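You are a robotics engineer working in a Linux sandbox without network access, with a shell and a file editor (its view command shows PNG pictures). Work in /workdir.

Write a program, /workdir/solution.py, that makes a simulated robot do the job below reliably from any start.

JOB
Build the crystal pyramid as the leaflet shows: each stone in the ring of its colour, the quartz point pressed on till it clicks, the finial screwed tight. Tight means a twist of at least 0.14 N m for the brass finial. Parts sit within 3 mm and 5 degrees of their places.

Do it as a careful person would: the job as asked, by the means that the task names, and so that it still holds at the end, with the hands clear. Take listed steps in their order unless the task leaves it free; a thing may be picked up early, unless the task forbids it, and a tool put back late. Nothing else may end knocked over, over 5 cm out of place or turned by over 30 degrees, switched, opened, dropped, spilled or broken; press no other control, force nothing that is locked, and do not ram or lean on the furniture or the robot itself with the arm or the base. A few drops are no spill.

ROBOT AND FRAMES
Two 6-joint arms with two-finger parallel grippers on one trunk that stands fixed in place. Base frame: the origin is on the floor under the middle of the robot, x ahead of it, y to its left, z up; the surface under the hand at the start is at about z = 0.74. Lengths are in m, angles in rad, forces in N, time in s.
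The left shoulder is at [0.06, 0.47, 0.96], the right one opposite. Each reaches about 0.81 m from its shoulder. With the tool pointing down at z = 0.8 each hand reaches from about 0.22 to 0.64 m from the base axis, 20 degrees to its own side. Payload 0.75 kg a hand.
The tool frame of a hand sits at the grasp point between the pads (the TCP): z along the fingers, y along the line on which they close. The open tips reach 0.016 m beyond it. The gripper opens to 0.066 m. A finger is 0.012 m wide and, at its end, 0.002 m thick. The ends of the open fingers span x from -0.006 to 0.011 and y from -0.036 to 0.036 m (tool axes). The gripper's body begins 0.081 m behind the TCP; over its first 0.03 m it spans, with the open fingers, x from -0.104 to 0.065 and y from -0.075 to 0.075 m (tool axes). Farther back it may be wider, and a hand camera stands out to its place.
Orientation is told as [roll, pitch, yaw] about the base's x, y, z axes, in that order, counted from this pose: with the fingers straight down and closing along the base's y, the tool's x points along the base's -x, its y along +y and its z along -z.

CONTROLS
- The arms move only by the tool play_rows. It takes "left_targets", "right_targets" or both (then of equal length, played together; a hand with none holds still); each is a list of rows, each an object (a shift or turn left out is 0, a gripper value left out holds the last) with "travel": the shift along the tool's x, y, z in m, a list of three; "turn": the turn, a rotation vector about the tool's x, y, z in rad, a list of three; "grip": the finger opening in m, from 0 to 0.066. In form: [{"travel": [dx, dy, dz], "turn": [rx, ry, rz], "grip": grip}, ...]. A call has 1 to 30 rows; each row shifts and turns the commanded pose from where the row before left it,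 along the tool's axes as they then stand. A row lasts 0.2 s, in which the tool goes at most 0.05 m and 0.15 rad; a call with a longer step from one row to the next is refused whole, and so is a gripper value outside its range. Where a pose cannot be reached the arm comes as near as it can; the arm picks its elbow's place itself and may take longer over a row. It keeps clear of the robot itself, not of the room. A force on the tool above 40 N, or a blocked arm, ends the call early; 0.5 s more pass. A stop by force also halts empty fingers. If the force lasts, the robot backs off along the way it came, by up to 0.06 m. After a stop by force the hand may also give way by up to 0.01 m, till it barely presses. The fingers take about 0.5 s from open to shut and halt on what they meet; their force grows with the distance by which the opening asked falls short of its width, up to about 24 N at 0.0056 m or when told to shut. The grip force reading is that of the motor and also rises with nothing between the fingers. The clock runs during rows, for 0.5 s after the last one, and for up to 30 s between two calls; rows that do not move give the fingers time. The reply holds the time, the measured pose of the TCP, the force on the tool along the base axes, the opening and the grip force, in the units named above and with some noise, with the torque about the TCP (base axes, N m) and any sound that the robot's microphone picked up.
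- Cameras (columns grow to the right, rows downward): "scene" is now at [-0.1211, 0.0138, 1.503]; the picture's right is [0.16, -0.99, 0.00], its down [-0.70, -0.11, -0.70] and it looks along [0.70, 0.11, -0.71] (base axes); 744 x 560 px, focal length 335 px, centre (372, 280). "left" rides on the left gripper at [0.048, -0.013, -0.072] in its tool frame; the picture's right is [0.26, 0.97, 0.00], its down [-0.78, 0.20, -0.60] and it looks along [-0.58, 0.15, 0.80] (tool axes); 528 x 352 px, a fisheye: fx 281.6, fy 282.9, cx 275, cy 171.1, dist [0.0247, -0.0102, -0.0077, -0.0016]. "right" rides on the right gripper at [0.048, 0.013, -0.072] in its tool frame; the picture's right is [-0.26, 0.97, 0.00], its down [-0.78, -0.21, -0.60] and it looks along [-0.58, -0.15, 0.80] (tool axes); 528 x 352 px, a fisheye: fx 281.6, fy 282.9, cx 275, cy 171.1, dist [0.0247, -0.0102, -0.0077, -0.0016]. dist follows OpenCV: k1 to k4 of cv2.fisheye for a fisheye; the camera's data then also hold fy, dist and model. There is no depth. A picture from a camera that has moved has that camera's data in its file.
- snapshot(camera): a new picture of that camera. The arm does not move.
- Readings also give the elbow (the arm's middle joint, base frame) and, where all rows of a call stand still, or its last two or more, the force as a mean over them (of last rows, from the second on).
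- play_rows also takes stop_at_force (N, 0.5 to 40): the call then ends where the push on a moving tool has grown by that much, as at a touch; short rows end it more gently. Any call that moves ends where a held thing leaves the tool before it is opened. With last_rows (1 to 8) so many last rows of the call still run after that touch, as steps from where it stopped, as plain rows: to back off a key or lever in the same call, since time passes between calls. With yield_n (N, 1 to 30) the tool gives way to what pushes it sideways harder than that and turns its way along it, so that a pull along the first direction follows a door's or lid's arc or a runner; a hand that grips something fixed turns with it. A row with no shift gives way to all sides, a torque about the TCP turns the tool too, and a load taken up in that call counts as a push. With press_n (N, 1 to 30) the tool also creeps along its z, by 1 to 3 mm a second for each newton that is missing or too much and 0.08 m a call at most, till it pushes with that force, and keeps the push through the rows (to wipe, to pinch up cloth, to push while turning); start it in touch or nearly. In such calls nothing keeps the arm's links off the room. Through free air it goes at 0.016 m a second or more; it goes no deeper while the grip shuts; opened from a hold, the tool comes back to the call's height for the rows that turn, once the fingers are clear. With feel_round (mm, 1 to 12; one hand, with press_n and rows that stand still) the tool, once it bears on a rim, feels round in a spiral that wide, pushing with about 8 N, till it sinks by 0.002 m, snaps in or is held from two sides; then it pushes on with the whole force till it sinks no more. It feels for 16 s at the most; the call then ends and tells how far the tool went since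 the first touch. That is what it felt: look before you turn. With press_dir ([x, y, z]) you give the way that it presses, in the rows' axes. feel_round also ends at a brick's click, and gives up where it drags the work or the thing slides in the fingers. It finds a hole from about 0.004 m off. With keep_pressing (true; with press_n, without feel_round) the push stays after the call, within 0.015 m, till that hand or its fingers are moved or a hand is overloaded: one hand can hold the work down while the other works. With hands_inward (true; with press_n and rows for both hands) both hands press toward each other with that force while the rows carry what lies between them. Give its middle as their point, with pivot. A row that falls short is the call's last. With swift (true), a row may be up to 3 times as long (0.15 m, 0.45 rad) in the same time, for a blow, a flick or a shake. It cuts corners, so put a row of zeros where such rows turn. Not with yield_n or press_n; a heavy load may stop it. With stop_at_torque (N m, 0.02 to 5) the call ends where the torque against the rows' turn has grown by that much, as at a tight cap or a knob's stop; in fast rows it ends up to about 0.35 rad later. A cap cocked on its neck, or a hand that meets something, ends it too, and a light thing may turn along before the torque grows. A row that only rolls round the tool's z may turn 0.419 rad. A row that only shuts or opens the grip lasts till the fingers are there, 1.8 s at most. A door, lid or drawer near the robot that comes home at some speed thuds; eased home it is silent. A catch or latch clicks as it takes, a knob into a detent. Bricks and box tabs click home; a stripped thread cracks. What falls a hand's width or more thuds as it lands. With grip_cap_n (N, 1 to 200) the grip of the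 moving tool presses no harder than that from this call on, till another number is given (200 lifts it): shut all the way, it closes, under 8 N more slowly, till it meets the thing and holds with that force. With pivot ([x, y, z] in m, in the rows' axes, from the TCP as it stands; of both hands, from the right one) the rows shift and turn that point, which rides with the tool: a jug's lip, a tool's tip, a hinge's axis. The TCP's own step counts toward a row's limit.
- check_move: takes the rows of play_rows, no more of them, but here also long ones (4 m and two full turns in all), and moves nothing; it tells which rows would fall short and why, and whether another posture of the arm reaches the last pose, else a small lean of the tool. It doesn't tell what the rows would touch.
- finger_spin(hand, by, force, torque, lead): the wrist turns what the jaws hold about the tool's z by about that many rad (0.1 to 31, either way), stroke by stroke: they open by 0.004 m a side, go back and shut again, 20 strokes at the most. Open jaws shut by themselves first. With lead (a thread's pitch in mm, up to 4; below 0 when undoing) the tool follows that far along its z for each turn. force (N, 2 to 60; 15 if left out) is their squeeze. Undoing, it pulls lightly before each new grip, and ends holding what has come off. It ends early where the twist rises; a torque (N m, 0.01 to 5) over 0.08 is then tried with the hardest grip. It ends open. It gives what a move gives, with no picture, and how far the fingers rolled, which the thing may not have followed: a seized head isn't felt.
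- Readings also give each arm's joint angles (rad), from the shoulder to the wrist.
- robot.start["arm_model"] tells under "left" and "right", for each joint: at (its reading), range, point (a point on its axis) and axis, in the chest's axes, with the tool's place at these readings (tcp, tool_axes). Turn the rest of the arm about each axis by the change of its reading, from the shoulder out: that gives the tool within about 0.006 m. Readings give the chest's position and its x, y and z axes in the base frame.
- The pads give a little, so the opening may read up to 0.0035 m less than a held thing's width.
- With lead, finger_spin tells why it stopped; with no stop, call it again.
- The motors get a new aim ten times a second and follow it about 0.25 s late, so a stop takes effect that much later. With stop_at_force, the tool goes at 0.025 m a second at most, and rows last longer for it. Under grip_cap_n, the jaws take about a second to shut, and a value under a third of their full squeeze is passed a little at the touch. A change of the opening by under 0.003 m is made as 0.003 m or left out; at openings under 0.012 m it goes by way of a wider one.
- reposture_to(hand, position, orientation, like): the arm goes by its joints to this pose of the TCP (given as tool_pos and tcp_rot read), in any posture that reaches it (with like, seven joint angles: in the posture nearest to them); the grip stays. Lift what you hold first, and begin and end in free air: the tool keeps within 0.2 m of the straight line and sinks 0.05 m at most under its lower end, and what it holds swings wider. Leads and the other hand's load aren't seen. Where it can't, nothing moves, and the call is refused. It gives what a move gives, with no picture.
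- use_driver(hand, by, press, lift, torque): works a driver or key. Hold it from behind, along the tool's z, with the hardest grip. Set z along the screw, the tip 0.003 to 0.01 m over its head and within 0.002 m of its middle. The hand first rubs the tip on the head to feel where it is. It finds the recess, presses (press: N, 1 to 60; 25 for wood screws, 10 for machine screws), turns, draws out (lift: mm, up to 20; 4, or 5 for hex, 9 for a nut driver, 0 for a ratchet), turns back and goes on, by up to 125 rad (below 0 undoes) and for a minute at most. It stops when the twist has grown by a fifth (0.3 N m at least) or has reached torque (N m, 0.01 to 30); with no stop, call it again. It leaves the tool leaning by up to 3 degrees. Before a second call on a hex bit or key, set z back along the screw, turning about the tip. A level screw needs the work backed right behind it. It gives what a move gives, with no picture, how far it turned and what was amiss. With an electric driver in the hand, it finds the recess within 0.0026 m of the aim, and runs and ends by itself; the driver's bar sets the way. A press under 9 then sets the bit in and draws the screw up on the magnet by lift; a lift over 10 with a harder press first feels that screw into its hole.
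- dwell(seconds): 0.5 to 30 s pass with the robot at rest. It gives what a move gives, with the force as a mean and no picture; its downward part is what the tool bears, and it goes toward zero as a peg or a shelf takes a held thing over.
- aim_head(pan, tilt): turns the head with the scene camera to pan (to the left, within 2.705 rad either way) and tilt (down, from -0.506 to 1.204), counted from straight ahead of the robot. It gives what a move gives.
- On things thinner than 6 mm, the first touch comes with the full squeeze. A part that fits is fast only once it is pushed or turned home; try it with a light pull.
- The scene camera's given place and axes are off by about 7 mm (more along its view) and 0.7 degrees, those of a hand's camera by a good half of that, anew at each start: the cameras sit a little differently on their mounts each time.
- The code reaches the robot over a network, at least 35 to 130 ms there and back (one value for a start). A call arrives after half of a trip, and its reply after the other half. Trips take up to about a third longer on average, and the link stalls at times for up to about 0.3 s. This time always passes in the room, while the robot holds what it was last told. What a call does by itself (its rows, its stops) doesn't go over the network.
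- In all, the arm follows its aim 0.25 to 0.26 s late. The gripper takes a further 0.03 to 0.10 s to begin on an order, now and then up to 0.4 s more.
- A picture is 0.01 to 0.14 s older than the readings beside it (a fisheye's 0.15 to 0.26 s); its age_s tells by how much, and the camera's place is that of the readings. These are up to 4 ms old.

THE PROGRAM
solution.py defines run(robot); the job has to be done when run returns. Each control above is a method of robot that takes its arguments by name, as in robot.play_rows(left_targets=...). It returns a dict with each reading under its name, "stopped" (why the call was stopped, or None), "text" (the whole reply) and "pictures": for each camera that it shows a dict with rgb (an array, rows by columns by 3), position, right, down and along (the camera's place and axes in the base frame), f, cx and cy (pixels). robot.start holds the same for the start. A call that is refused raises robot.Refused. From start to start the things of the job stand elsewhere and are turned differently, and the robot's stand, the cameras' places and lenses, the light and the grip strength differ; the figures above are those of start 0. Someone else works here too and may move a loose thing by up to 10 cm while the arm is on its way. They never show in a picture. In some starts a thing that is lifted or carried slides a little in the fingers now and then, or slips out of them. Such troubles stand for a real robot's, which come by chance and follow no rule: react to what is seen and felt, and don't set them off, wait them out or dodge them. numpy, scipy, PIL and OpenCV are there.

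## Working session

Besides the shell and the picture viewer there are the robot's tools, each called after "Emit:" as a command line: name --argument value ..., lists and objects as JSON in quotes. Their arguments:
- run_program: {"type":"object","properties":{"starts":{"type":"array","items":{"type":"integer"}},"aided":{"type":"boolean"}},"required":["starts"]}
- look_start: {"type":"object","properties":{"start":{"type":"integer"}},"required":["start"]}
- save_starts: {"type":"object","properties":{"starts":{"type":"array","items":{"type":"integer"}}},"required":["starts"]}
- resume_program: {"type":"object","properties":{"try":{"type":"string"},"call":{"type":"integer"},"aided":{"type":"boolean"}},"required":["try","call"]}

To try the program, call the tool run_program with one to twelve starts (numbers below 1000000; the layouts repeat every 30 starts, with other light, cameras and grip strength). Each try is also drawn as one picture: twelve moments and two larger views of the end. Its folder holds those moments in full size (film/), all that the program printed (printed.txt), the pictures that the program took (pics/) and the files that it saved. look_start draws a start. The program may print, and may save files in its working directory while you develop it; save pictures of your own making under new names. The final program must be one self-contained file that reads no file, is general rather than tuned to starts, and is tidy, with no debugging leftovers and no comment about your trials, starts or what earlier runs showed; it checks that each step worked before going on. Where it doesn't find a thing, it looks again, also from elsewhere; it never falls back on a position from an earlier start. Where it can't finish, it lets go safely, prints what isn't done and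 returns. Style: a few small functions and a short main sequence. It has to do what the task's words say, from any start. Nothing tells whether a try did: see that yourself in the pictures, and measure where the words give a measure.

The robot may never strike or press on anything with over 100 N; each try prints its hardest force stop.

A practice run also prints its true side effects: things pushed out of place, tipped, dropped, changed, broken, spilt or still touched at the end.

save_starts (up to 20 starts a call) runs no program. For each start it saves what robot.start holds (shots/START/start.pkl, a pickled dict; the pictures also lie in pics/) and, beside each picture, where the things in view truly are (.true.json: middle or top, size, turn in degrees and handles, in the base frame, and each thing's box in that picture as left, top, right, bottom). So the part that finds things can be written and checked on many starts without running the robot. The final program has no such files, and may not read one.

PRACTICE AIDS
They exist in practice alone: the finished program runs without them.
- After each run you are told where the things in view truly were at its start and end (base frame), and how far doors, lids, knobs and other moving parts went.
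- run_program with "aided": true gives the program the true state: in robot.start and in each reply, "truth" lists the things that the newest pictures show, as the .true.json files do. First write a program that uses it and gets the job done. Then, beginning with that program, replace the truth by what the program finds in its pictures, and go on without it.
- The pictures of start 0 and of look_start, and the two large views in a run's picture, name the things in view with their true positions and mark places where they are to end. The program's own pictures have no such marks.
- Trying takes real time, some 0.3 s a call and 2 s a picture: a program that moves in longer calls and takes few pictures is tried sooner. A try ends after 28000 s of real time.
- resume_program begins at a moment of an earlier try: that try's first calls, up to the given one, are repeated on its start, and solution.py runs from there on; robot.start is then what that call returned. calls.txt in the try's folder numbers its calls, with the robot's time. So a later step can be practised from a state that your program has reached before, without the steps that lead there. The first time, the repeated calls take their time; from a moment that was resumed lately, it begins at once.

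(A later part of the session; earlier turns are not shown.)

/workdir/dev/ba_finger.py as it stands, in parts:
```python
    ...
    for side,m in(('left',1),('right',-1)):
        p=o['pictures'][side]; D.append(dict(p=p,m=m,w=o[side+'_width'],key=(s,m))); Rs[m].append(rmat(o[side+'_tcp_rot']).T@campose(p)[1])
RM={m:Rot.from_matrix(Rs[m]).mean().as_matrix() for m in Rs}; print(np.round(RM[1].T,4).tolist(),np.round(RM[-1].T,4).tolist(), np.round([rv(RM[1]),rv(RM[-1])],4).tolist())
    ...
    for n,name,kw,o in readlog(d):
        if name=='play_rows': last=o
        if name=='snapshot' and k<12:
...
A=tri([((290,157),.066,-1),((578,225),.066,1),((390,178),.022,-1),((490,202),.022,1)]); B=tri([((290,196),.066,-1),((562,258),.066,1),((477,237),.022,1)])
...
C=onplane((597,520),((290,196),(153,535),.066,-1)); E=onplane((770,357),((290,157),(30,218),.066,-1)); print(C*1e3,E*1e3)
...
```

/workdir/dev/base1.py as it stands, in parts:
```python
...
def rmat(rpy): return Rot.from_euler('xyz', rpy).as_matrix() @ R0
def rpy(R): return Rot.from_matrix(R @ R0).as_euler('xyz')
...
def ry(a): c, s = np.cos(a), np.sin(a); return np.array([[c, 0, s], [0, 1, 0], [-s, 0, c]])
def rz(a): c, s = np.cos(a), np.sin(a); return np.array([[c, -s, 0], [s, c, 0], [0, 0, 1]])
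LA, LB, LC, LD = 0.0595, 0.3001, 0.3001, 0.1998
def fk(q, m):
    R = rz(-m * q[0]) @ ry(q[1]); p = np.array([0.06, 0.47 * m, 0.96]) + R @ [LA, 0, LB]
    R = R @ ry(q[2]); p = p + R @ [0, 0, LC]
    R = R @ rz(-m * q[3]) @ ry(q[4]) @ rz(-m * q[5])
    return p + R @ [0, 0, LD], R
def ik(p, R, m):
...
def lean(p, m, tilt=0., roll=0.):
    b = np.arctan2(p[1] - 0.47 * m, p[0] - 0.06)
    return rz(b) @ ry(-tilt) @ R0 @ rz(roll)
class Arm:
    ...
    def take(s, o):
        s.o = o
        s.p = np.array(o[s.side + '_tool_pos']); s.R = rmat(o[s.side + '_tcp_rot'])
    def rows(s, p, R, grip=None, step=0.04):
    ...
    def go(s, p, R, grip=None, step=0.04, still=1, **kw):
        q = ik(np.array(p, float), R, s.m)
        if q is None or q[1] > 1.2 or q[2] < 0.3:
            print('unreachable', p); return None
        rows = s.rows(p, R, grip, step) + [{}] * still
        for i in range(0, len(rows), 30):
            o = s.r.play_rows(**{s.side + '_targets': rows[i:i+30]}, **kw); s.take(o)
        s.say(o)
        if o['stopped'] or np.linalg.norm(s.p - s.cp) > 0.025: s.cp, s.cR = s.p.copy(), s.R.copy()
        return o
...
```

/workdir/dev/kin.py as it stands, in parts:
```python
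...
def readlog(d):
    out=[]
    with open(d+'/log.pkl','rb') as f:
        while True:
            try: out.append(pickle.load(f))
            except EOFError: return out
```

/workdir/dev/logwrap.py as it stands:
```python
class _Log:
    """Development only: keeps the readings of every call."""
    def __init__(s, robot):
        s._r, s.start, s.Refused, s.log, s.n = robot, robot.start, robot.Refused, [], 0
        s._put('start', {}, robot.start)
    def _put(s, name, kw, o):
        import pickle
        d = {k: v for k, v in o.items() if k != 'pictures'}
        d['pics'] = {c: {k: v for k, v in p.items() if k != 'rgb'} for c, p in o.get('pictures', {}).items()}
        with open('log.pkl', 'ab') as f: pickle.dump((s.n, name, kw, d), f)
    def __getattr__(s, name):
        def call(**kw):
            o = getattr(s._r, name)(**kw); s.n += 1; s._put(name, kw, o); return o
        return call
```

```bash
cd /workdir
cat > /tmp/k.py <<'E'
import sys; sys.path.insert(0,'dev')
from base1 import *; from kin import readlog
import glob
np.set_printoptions(precision=1,suppress=True,linewidth=200,sign=' ')
def grav(q,m):
    def U(q):
        p,R=fk(q,m); w=p-LD*R[:,2]; e=0.96+(ry(q[1])@[LA,0,LB])[2]
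        return 9.81*(0.8*(0.96+e)/2+1.0*(e+w[2])/2+0.8*(w[2]+0.09*R[2,2]-0.01*R[2,0]))
    return np.array([-(U(q+1e-5*e)-U(q))/1e-5 for e in np.eye(6)])
W,H=300,220
M=np.full((H*6,W*6,3),255,np.uint8); row=0
for d in sorted(glob.glob('runs/006*')):
  L=readlog(d)
  for side,m in(('left',1),('right',-1)):
    cp=np.array(L[0][3][side+'_tool_pos']); cR=rmat(L[0][3][side+'_tcp_rot']); qp=ik(cp,cR,m); rec=[]
    for n,name,kw,o in L:
        if name=='play_rows' and side+'_targets' in kw:
            Q=[ik(cp,cR,m)]
            for r in kw[side+'_targets']:
                if r: cp=cp+cR@r['travel']; cR=cR@Rot.from_rotvec(r['turn']).as_matrix(); Q.append(ik(cp,cR,m))
            q=np.delete(o[side+'_joint angles'],2); rec.append((Q[-1]-Q[-2],q-Q[-1],grav(q,m)))
    v,e,g=[np.array(x) for x in zip(*rec)]
    for j in range(6):
        x0,y0=j*W+W//2,row*H+H//2
        cv2.line(M,(j*W,y0),(j*W+W-10,y0),(180,180,180));cv2.line(M,(x0,row*H),(x0,row*H+H-10),(180,180,180))
        for k in (-20,-10,10,20): cv2.line(M,(x0-5,y0-3*k),(x0+5,y0-3*k),(0,0,0))
        gg=np.abs(g[:,j]); gg=(gg-gg.min())/(np.ptp(gg)+1e-6)
        for a,b,c in zip(v[:,j],e[:,j],gg): cv2.circle(M,(int(x0+np.clip(a*900,-140,140)),int(y0-b*3000)),3,(int(255*(1-c)),0,int(255*c)),-1)
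        cv2.putText(M,f'{d[-2:]} {side} J{j+1}',(j*W+3,row*H+14),0,0.45,(0,0,0))
    row+=1
cv2.imwrite('/tmp/a.png',cv2.resize(M,None,fx=0.8,fy=0.8,interpolation=cv2.INTER_AREA))
E
python3 /tmp/k.py
```

```text
(no output)
```

View /tmp/a.png

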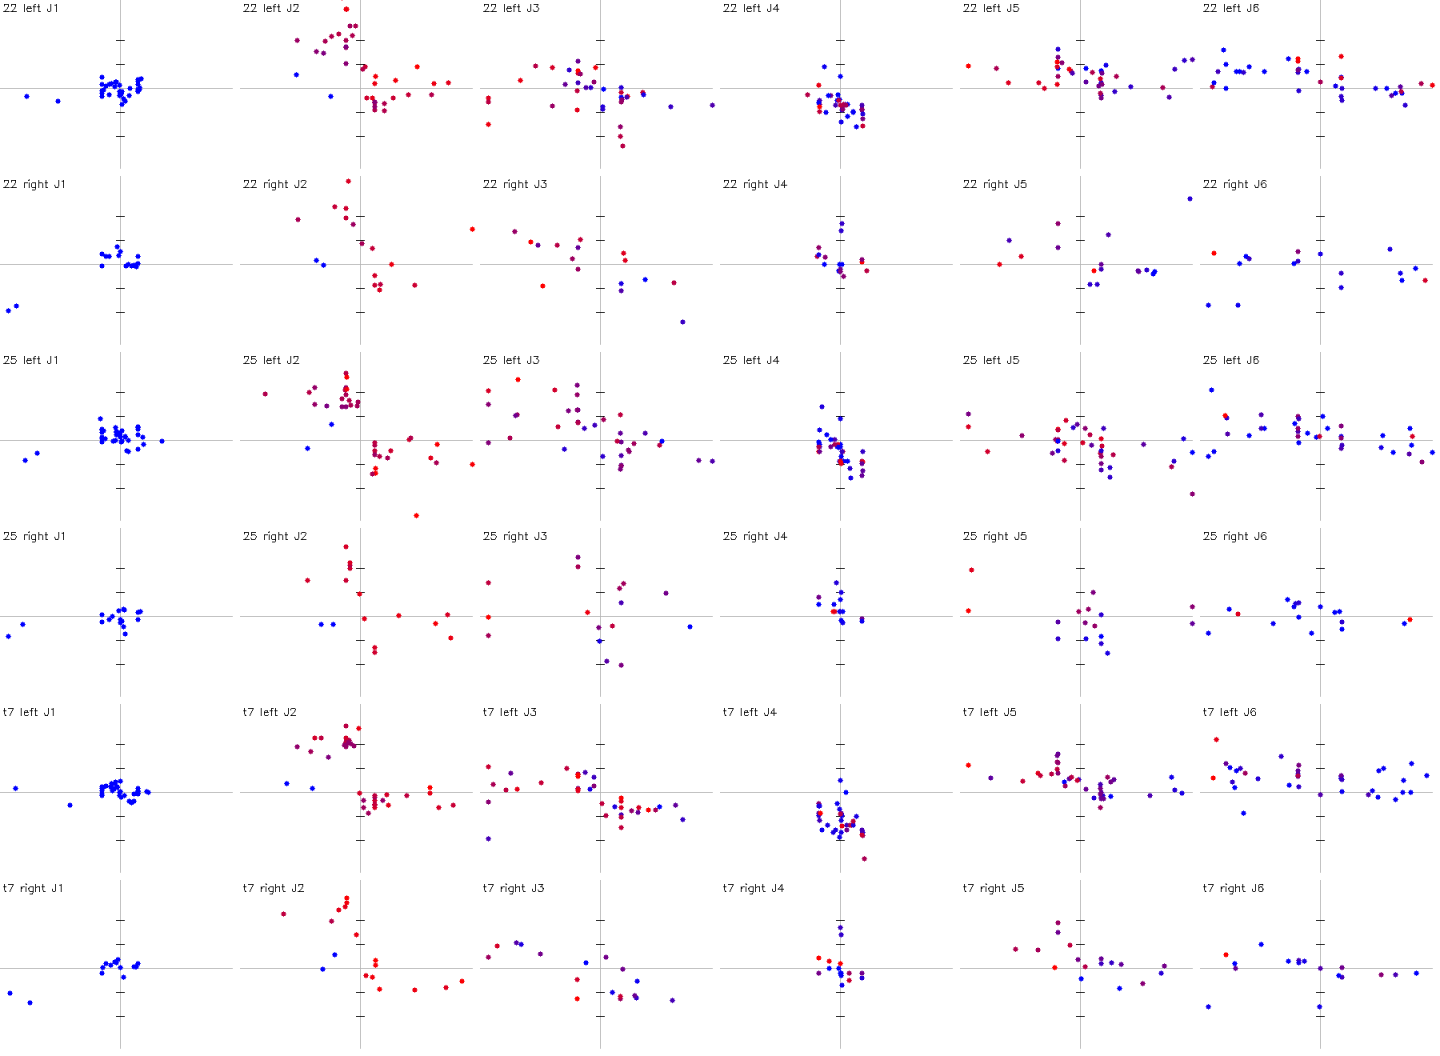

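```bash
cd /workdir; cat dev/base1.py dev/logwrap.py > solution.py; cat >> solution.py <<'E'
rv = lambda R: cv2.Rodrigues(R)[0].ravel()
def note(*a):
    with open('notes.txt', 'a') as f: print(*a, file=f)
def play(A, Q, still=1, **kw):
    rows = []
    for q in Q:
        p, R = fk(q, A.m); rows.append(dict(travel=(A.cR.T @ (p - A.cp)).tolist(), turn=rv(A.cR.T @ R).tolist())); A.cp, A.cR = p, R
    o = A.r.play_rows(left_targets=rows + [{}] * still, **kw); A.take(o); return o
def show(A, tag, p, R):
    b = rz(np.arctan2(p[1] - .47, p[0] - .06))
    tip = lambda p, R: p + 0.06 * R[:, 2]
    note(tag, np.round(b.T @ (tip(A.p, A.R) - tip(p, R)) * 1e3, 1), np.round((ik(A.p, A.R, 1) - ik(A.cp, A.cR, 1)) * 1e3).astype(int))
def run(robot):
    robot = _Log(robot)
    L, Rr = Arm(robot, 'left'), Arm(robot, 'right')
    Rr.go([0.28, -0.42, 1.05], lean([0.28, -0.42], -1))
    for p, roll in (([0.42, 0.05, 0.84], 0.5), ([0.33, 0.2, 0.84], -1.)):
        p = np.array(p); R = lean(p, 1, 0, roll); q = ik(p, R, 1)
        L.go(p + [0, 0, .04], R)
        off = np.zeros(6)
        pre = np.array([.012, 0, 0, .012, 0, .012])
        for it in range(4):
            Q = [ik(p + [0, 0, h], R, 1) + off + pre * k for h, k in ((.02, 1), (.02, 1), (.013, .6), (.007, .3), (.003, .1), (0, 0))]
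            play(L, Q); show(L, 'reapproach', p, R); off += q - ik(L.p, L.R, 1)
        off -= q - ik(L.p, L.R, 1)
        for k in range(1, 6):
            p2 = p - [0, 0, .002 * k]; play(L, [ik(p2, R, 1) + off], still=0); show(L, 'down', p2, R)
        L.go(p + [0.01, 0.01, .04], R); off = np.zeros(6)
        amp = np.array([.008, .02, .018, .01, .012, .01])
        for it in range(4):
            Q = [q + off] + [q + off + amp * a for a in (1.5, -1.3, 1.1, -.95, .8, -.65, .5, -.3)] + [q + off]
            play(L, Q); show(L, 'dither', p, R); off += q - ik(L.p, L.R, 1)
        L.go(p + [0.01, 0.01, .04], R); L.go(p, R, step=0.01); show(L, 'plain', p, R)
        lo, hi = np.array([-5, -6, -10, -5, -3, -5]) * 1e-3, np.array([5, 22, 13, 5, 10, 5]) * 1e-3
        for it in range(6):
            now = ik(L.p, L.R, 1); e = q - now; cmd = ik(L.cp, L.cR, 1); lag = now - cmd
            want = np.where(e > 0, np.minimum(lag, 0.7 * lo), np.maximum(lag, 0.7 * hi))
            cmd = np.where(np.abs(e) > [.0007, .001, .0015, .003, .003, .004], q - want, cmd)
            play(L, [cmd], still=0); show(L, 'play', p, R)
    p = np.array([0.33, 0.2, 0.79]); R = lean(p, 1)
    L.go(p, R, grip=0.0, still=3)
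    def tell(tag, o):
        L.take(o); note(tag, np.round((L.p - p) * 1e3, 1), o['stopped'], o['left_ft_force'], o['t'], [(k, v) for k, v in o.items() if k not in KEYS and 'allow' not in k and 'right' not in k])
    KEYS = set(L.o) - {'left_mean force'}
    for f in (4, 8):
        tell('stop_at_force', robot.play_rows(left_targets=[dict(travel=[0, 0, .004])] * 14, stop_at_force=f))
        tell('still', robot.play_rows(left_targets=[{}] * 2))
        tell('up30', robot.play_rows(left_targets=[dict(travel=[0, 0, -.01])] * 5 + [dict(travel=[0, 0, .005])] * 4))
    tell('repost', robot.reposture_to(hand='left', position=(p + [0, 0, .03]).tolist(), orientation=rpy(R).tolist()))
    tell('down', robot.play_rows(left_targets=[dict(travel=[0, 0, .005])] * 6))
    tell('down', robot.play_rows(left_targets=[dict(travel=[0, 0, .005])] * 5))
    tell('press', robot.play_rows(left_targets=[{}] * 12, press_n=6))
    tell('still', robot.play_rows(left_targets=[{}] * 2))
    tell('up30', robot.play_rows(left_targets=[dict(travel=[0, 0, -.01])] * 5 + [dict(travel=[0, 0, .005])] * 4))
    for k in range(12): tell('down4', robot.play_rows(left_targets=[dict(travel=[0, 0, .004 if k else .016])]))
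    tell('up', robot.play_rows(left_targets=[dict(travel=[0, 0, -.02])] * 5))
E
```

```text
(no output)
```

Emit:
run_program --starts '[1]'

```text
start 1: the program crashed; ended at 18 s after 13 calls; force stops 0; side effects: none; picture: runs/008_start1/film.png
truly, at the start (base frame, m): walnut plinth middle [0.474, -0.032, 0.753], turned -89.0 degrees; tall copper post middle [0.582, 0.315, 0.803], turned -90.0 degrees; tall copper post middle [0.582, 0.275, 0.803], turned -90.0 degrees; tall copper post middle [0.582, 0.235, 0.803], turned -90.0 degrees; tall copper post middle [0.582, 0.195, 0.803], turned -90.0 degrees; short copper post middle [0.538, 0.295, 0.778], turned -90.0 degrees; short copper post middle [0.538, 0.255, 0.778], turned -90.0 degrees; short copper post middle [0.538, 0.215, 0.778], turned -90.0 degrees; short copper post middle [0.538, 0.175, 0.778], turned -90.0 degrees; brass spindle middle [0.582, 0.155, 0.776], turned -90.0 degrees; black spiral disc middle [0.603, -0.245, 0.745], turned -92.0 degrees; copper coil middle [0.619, 0.073, 0.752], turned 79.0 degrees; purple stone middle [0.306, 0.049, 0.755], turned -135.0 degrees; green stone middle [0.61, -0.184, 0.755], turned 7.0 degrees; blue stone middle [0.38, 0.099, 0.755], turned -74.0 degrees; pink stone middle [0.477, 0.267, 0.755], turned 166.0 degrees
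truly, at the end (base frame, m): walnut plinth middle [0.474, -0.032, 0.753], turned -89.0 degrees; tall copper post middle [0.582, 0.315, 0.803], turned -90.0 degrees; tall copper post middle [0.582, 0.275, 0.803], turned -90.0 degrees; tall copper post middle [0.582, 0.235, 0.803], turned -90.0 degrees; tall copper post middle [0.582, 0.195, 0.803], turned -90.0 degrees; short copper post middle [0.538, 0.295, 0.778], turned -90.0 degrees; short copper post middle [0.538, 0.255, 0.778], turned -90.0 degrees; short copper post middle [0.538, 0.215, 0.778], turned -90.0 degrees; short copper post middle [0.538, 0.175, 0.778], turned -90.0 degrees; brass spindle middle [0.582, 0.155, 0.776], turned -90.0 degrees; black spiral disc middle [0.603, -0.245, 0.745], turned -92.0 degrees; copper coil middle [0.619, 0.073, 0.752], turned 79.0 degrees; purple stone middle [0.306, 0.049, 0.755], turned -135.0 degrees; green stone middle [0.61, -0.184, 0.755], turned 7.0 degrees; blue stone middle [0.38, 0.099, 0.755], turned -74.0 degrees; pink stone middle [0.477, 0.267, 0.755], turned 166.0 degrees
Traceback (most recent call last):
  File "solution.py", line 108, in run
    play(L, Q); show(L, 'dither', p, R); off += q - ik(L.p, L.R, 1)
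    ~~~~^^^^^^
  File "solution.py", line 84, in play
    o = A.r.play_rows(left_targets=rows + [{}] * still, **kw); A.take(o); return o
  File "solution.py", line 75, in call
    o = getattr(s._r, name)(**kw); s.n += 1; s._put(name, kw, o); return o
Refused: row 3 steps farther than a row can; nothing moved
```

```bash
cd /workdir; cat runs/008*/notes.txt | cut -c1-220
```

```text
reapproach [ 3.  -0.9  4.6] [  3   0 -16  -2   9   4]
reapproach [-0.3 -1.9 -1.3] [  5   1 -13   1   6   7]
reapproach [-0.1  0.2  0.2] [  5   2 -16   0   9   6]
reapproach [-1.3  1.2 -2.1] [  2   3 -11   0   7   1]
down [-1.2  1.  -0.9] [  2   1 -11   1   8   1]
down [-0.7  1.1  0. ] [  3  -1 -10   0   7   1]
down [-0.2  1.3  1.4] [  3  -4 -10  -1   6   1]
down [-0.4  1.2  0.6] [  3  -1 -13   0   9   1]
down [0.5 1.1 1.9] [  3  -2 -14   0   9   1]
```

```bash
cd /workdir; ls; ls dev runs; cat dev/base1.py; cat dev/logwrap.py
```

```text
dev
pics
runs
shots
solution.py
start0
dev:
ba.pkl
ba_finger.py
ba_plinth.py
base0.py
base1.py
finger.pkl
kin.py
logwrap.py
mont.py
top.py
truth.py
vis0.py

runs:
002_start1
004_start0
005_start13
006_start22
006_start25
006_start7
007_start21
007_start3
008_start1
import numpy as np, cv2, time, pickle
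from scipy.spatial.transform import Rotation as Rot
R0 = np.diag([-1., 1., -1.])
def rmat(rpy): return Rot.from_euler('xyz', rpy).as_matrix() @ R0
def rpy(R): return Rot.from_matrix(R @ R0).as_euler('xyz')
def rx(a): c, s = np.cos(a), np.sin(a); return np.array([[1, 0, 0], [0, c, -s], [0, s, c]])
def ry(a): c, s = np.cos(a), np.sin(a); return np.array([[c, 0, s], [0, 1, 0], [-s, 0, c]])
def rz(a): c, s = np.cos(a), np.sin(a); return np.array([[c, -s, 0], [s, c, 0], [0, 0, 1]])
LA, LB, LC, LD = 0.0595, 0.3001, 0.3001, 0.1998
def fk(q, m):
    R = rz(-m * q[0]) @ ry(q[1]); p = np.array([0.06, 0.47 * m, 0.96]) + R @ [LA, 0, LB]
    R = R @ ry(q[2]); p = p + R @ [0, 0, LC]
    R = R @ rz(-m * q[3]) @ ry(q[4]) @ rz(-m * q[5])
    return p + R @ [0, 0, LD], R
def ik(p, R, m):
    w = p - LD * R[:, 2] - [0.06, 0.47 * m, 0.96]
    d, U = np.linalg.norm(w), np.hypot(LA, LB)
    c = (d * d - U * U - LC * LC) / (2 * U * LC)
    if abs(c) > 1: return None
    e = np.arccos(c); off = np.arctan2(LA, LB)
    q0 = -m * np.arctan2(w[1], w[0])
    q1 = np.arctan2(np.hypot(w[0], w[1]), w[2]) - np.arctan2(LC * np.sin(e), U + LC * c) - off
    q2 = e + off
    W = (rz(-m * q0) @ ry(q1 + q2)).T @ R
    q4 = np.arccos(np.clip(W[2, 2], -1, 1))
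    q = np.array([q0, q1, q2, -m * np.arctan2(W[1, 2], W[0, 2]), q4, -m * np.arctan2(W[2, 1], -W[2, 0])])
    return q
def lean(p, m, tilt=0., roll=0.):
    b = np.arctan2(p[1] - 0.47 * m, p[0] - 0.06)
    return rz(b) @ ry(-tilt) @ R0 @ rz(roll)
class Arm:
    def __init__(s, robot, side):
        s.r, s.side, s.m = robot, side, 1 if side == 'left' else -1
        s.take(robot.start); s.cp, s.cR = s.p.copy(), s.R.copy()
    def take(s, o):
        s.o = o
        s.p = np.array(o[s.side + '_tool_pos']); s.R = rmat(o[s.side + '_tcp_rot'])
    def rows(s, p, R, grip=None, step=0.04):
        p = np.array(p, float)
        rv = Rot.from_matrix(s.cR.T @ R).as_rotvec()
        n = int(max(1, np.ceil(np.linalg.norm(p - s.cp) / step), np.ceil(np.linalg.norm(rv) / 0.13)))
        out = []; Rc = s.cR
        for i in range(n):
            row = dict(travel=(Rc.T @ (p - s.cp) / n).tolist(), turn=(rv / n).tolist())
            if grip is not None: row['grip'] = grip
            out.append(row); Rc = Rc @ Rot.from_rotvec(rv / n).as_matrix()
        s.cp, s.cR = p, R
        return out
    def go(s, p, R, grip=None, step=0.04, still=1, **kw):
        q = ik(np.array(p, float), R, s.m)
        if q is None or q[1] > 1.2 or q[2] < 0.3:
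            print('unreachable', p); return None
        rows = s.rows(p, R, grip, step) + [{}] * still
        for i in range(0, len(rows), 30):
            o = s.r.play_rows(**{s.side + '_targets': rows[i:i+30]}, **kw); s.take(o)
        s.say(o)
        if o['stopped'] or np.linalg.norm(s.p - s.cp) > 0.025: s.cp, s.cR = s.p.copy(), s.R.copy()
        return o
    def say(s, o):
        with open("moves.txt", "a") as f: s.say2(o, f)
    def say2(s, o, f):
        print(s.side, 'cmd', np.round(s.cp, 4), np.round(rpy(s.cR), 3), 'got', np.round(s.p - s.cp, 4), np.round(Rot.from_matrix(s.R @ s.cR.T).as_rotvec(), 3), o['stopped'], 't', o['t'], 'F', o[s.side + '_ft_force'], o[s.side + "_width"], file=f)
class _Log:
    """Development only: keeps the readings of every call."""
    def __init__(s, robot):
        s._r, s.start, s.Refused, s.log, s.n = robot, robot.start, robot.Refused, [], 0
        s._put('start', {}, robot.start)
    def _put(s, name, kw, o):
        import pickle
        d = {k: v for k, v in o.items() if k != 'pictures'}
        d['pics'] = {c: {k: v for k, v in p.items() if k != 'rgb'} for c, p in o.get('pictures', {}).items()}
        with open('log.pkl', 'ab') as f: pickle.dump((s.n, name, kw, d), f)
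    def __getattr__(s, name):
        def call(**kw):
            o = getattr(s._r, name)(**kw); s.n += 1; s._put(name, kw, o); return o
        return call
```

```bash
cd /workdir; cat solution.py | tail -80; cat dev/vis0.py; cat dev/kin.py
```

```text
        rows = s.rows(p, R, grip, step) + [{}] * still
        for i in range(0, len(rows), 30):
            o = s.r.play_rows(**{s.side + '_targets': rows[i:i+30]}, **kw); s.take(o)
        s.say(o)
        if o['stopped'] or np.linalg.norm(s.p - s.cp) > 0.025: s.cp, s.cR = s.p.copy(), s.R.copy()
        return o
    def say(s, o):
        with open("moves.txt", "a") as f: s.say2(o, f)
    def say2(s, o, f):
        print(s.side, 'cmd', np.round(s.cp, 4), np.round(rpy(s.cR), 3), 'got', np.round(s.p - s.cp, 4), np.round(Rot.from_matrix(s.R @ s.cR.T).as_rotvec(), 3), o['stopped'], 't', o['t'], 'F', o[s.side + '_ft_force'], o[s.side + "_width"], file=f)
class _Log:
    """Development only: keeps the readings of every call."""
    def __init__(s, robot):
        s._r, s.start, s.Refused, s.log, s.n = robot, robot.start, robot.Refused, [], 0
        s._put('start', {}, robot.start)
    def _put(s, name, kw, o):
        import pickle
        d = {k: v for k, v in o.items() if k != 'pictures'}
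        d['pics'] = {c: {k: v for k, v in p.items() if k != 'rgb'} for c, p in o.get('pictures', {}).items()}
        with open('log.pkl', 'ab') as f: pickle.dump((s.n, name, kw, d), f)
    def __getattr__(s, name):
        def call(**kw):
            o = getattr(s._r, name)(**kw); s.n += 1; s._put(name, kw, o); return o
        return call
rv = lambda R: cv2.Rodrigues(R)[0].ravel()
def note(*a):
    with open('notes.txt', 'a') as f: print(*a, file=f)
def play(A, Q, still=1, **kw):
    rows = []
    for q in Q:
        p, R = fk(q, A.m); rows.append(dict(travel=(A.cR.T @ (p - A.cp)).tolist(), turn=rv(A.cR.T @ R).tolist())); A.cp, A.cR = p, R
    o = A.r.play_rows(left_targets=rows + [{}] * still, **kw); A.take(o); return o
def show(A, tag, p, R):
    b = rz(np.arctan2(p[1] - .47, p[0] - .06))
    tip = lambda p, R: p + 0.06 * R[:, 2]
    note(tag, np.round(b.T @ (tip(A.p, A.R) - tip(p, R)) * 1e3, 1), np.round((ik(A.p, A.R, 1) - ik(A.cp, A.cR, 1)) * 1e3).astype(int))
def run(robot):
    robot = _Log(robot)
    L, Rr = Arm(robot, 'left'), Arm(robot, 'right')
    Rr.go([0.28, -0.42, 1.05], lean([0.28, -0.42], -1))
    for p, roll in (([0.42, 0.05, 0.84], 0.5), ([0.33, 0.2, 0.84], -1.)):
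        p = np.array(p); R = lean(p, 1, 0, roll); q = ik(p, R, 1)
        L.go(p + [0, 0, .04], R)
        off = np.zeros(6)
        pre = np.array([.012, 0, 0, .012, 0, .012])
        for it in range(4):
            Q = [ik(p + [0, 0, h], R, 1) + off + pre * k for h, k in ((.02, 1), (.02, 1), (.013, .6), (.007, .3), (.003, .1), (0, 0))]
            play(L, Q); show(L, 'reapproach', p, R); off += q - ik(L.p, L.R, 1)
        off -= q - ik(L.p, L.R, 1)
        for k in range(1, 6):
            p2 = p - [0, 0, .002 * k]; play(L, [ik(p2, R, 1) + off], still=0); show(L, 'down', p2, R)
        L.go(p + [0.01, 0.01, .04], R); off = np.zeros(6)
        amp = np.array([.008, .02, .018, .01, .012, .01])
        for it in range(4):
            Q = [q + off] + [q + off + amp * a for a in (1.5, -1.3, 1.1, -.95, .8, -.65, .5, -.3)] + [q + off]
            play(L, Q); show(L, 'dither', p, R); off += q - ik(L.p, L.R, 1)
        L.go(p + [0.01, 0.01, .04], R); L.go(p, R, step=0.01); show(L, 'plain', p, R)
        lo, hi = np.array([-5, -6, -10, -5, -3, -5]) * 1e-3, np.array([5, 22, 13, 5, 10, 5]) * 1e-3
        for it in range(6):
            now = ik(L.p, L.R, 1); e = q - now; cmd = ik(L.cp, L.cR, 1); lag = now - cmd
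            want = np.where(e > 0, np.minimum(lag, 0.7 * lo), np.maximum(lag, 0.7 * hi))
            cmd = np.where(np.abs(e) > [.0007, .001, .0015, .003, .003, .004], q - want, cmd)
            play(L, [cmd], still=0); show(L, 'play', p, R)
    p = np.array([0.33, 0.2, 0.79]); R = lean(p, 1)
    L.go(p, R, grip=0.0, still=3)
    def tell(tag, o):
        L.take(o); note(tag, np.round((L.p - p) * 1e3, 1), o['stopped'], o['left_ft_force'], o['t'], [(k, v) for k, v in o.items() if k not in KEYS and 'allow' not in k and 'right' not in k])
    KEYS = set(L.o) - {'left_mean force'}
    for f in (4, 8):
        tell('stop_at_force', robot.play_rows(left_targets=[dict(travel=[0, 0, .004])] * 14, stop_at_force=f))
        tell('still', robot.play_rows(left_targets=[{}] * 2))
        tell('up30', robot.play_rows(left_targets=[dict(travel=[0, 0, -.01])] * 5 + [dict(travel=[0, 0, .005])] * 4))
    tell('repost', robot.reposture_to(hand='left', position=(p + [0, 0, .03]).tolist(), orientation=rpy(R).tolist()))
    tell('down', robot.play_rows(left_targets=[dict(travel=[0, 0, .005])] * 6))
    tell('down', robot.play_rows(left_targets=[dict(travel=[0, 0, .005])] * 5))
    tell('press', robot.play_rows(left_targets=[{}] * 12, press_n=6))
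    tell('still', robot.play_rows(left_targets=[{}] * 2))
    tell('up30', robot.play_rows(left_targets=[dict(travel=[0, 0, -.01])] * 5 + [dict(travel=[0, 0, .005])] * 4))
    for k in range(12): tell('down4', robot.play_rows(left_targets=[dict(travel=[0, 0, .004 if k else .016])]))
    tell('up', robot.play_rows(left_targets=[dict(travel=[0, 0, -.02])] * 5))
import numpy as np, cv2, json, pickle, glob
from scipy.spatial.transform import Rotation as Rot
def rotv(v): return cv2.Rodrigues(np.asarray(v, float))[0]
def loadpic(f):
    f = f[:-4] if f.endswith('.png') else f
    p = json.load(open(f + '.json')); p['rgb'] = cv2.imread(f + '.png')[..., ::-1].copy(); return p
class Lens:
    def __init__(s, p):
        s.f = np.array([p['f'], p.get('fy', p['f'])]); s.c = np.array([p['cx'], p['cy']]); s.k = p.get('dist')
    def project(s, X):
        if s.k is None: return s.c + s.f * X[..., :2] / np.maximum(X[..., 2:], 1e-3)
        r = np.maximum(np.hypot(X[..., 0], X[..., 1]), 1e-9); t = np.minimum(np.arctan2(r, X[..., 2]), 1.35); t2 = t * t; k = s.k
        return s.c + s.f * X[..., :2] * (t * (1 + t2 * (k[0] + t2 * (k[1] + t2 * (k[2] + t2 * k[3])))) / r)[..., None]
    def ray(s, uv):
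        d = (np.asarray(uv, float) - s.c) / s.f; r = np.maximum(np.linalg.norm(d, axis=-1), 1e-9)
        if s.k is None: t = np.arctan(r)
        else:
            t = r.copy(); k = s.k
            for _ in range(8):
                t2 = t * t; t = np.minimum(r / (1 + t2 * (k[0] + t2 * (k[1] + t2 * (k[2] + t2 * k[3])))), 1.35)
        return np.concatenate([d * (np.sin(t) / r)[..., None], np.cos(t)[..., None]], -1)
def campose(p): return np.array(p['position']), Rot.from_matrix(np.array([p['right'], p['down'], p['along']]).T).as_matrix()
def sample(img, uv):
    sh = uv.shape[:-1]; u = uv.reshape(-1, 2).astype(np.float32); n = len(u); w = 1024
    pad = np.zeros((-(-n // w) * w, 2), np.float32); pad[:n] = u
    o = cv2.remap(img, pad.reshape(-1, w, 2), None, cv2.INTER_LINEAR, borderMode=cv2.BORDER_REPLICATE)
    return o.reshape((-1,) + img.shape[2:])[:n].reshape(sh + img.shape[2:])
def rectify(p, c, z, half, res, pose=None):
    t, R = pose or campose(p); g = np.arange(half, -half, -res)
    X, Y = np.meshgrid(c[0] + g, c[1] + g, indexing='ij')
    return sample(p['rgb'], Lens(p).project((np.stack([X, Y, np.full_like(X, z)], -1) - t) @ R))
import numpy as np, pickle
from scipy.spatial.transform import Rotation as Rot
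R0 = np.diag([-1., 1., -1.])
def rmat(rpy): return Rot.from_euler('xyz', rpy).as_matrix() @ R0
def readlog(d):
    out=[]
    with open(d+'/log.pkl','rb') as f:
        while True:
            try: out.append(pickle.load(f))
            except EOFError: return out
```

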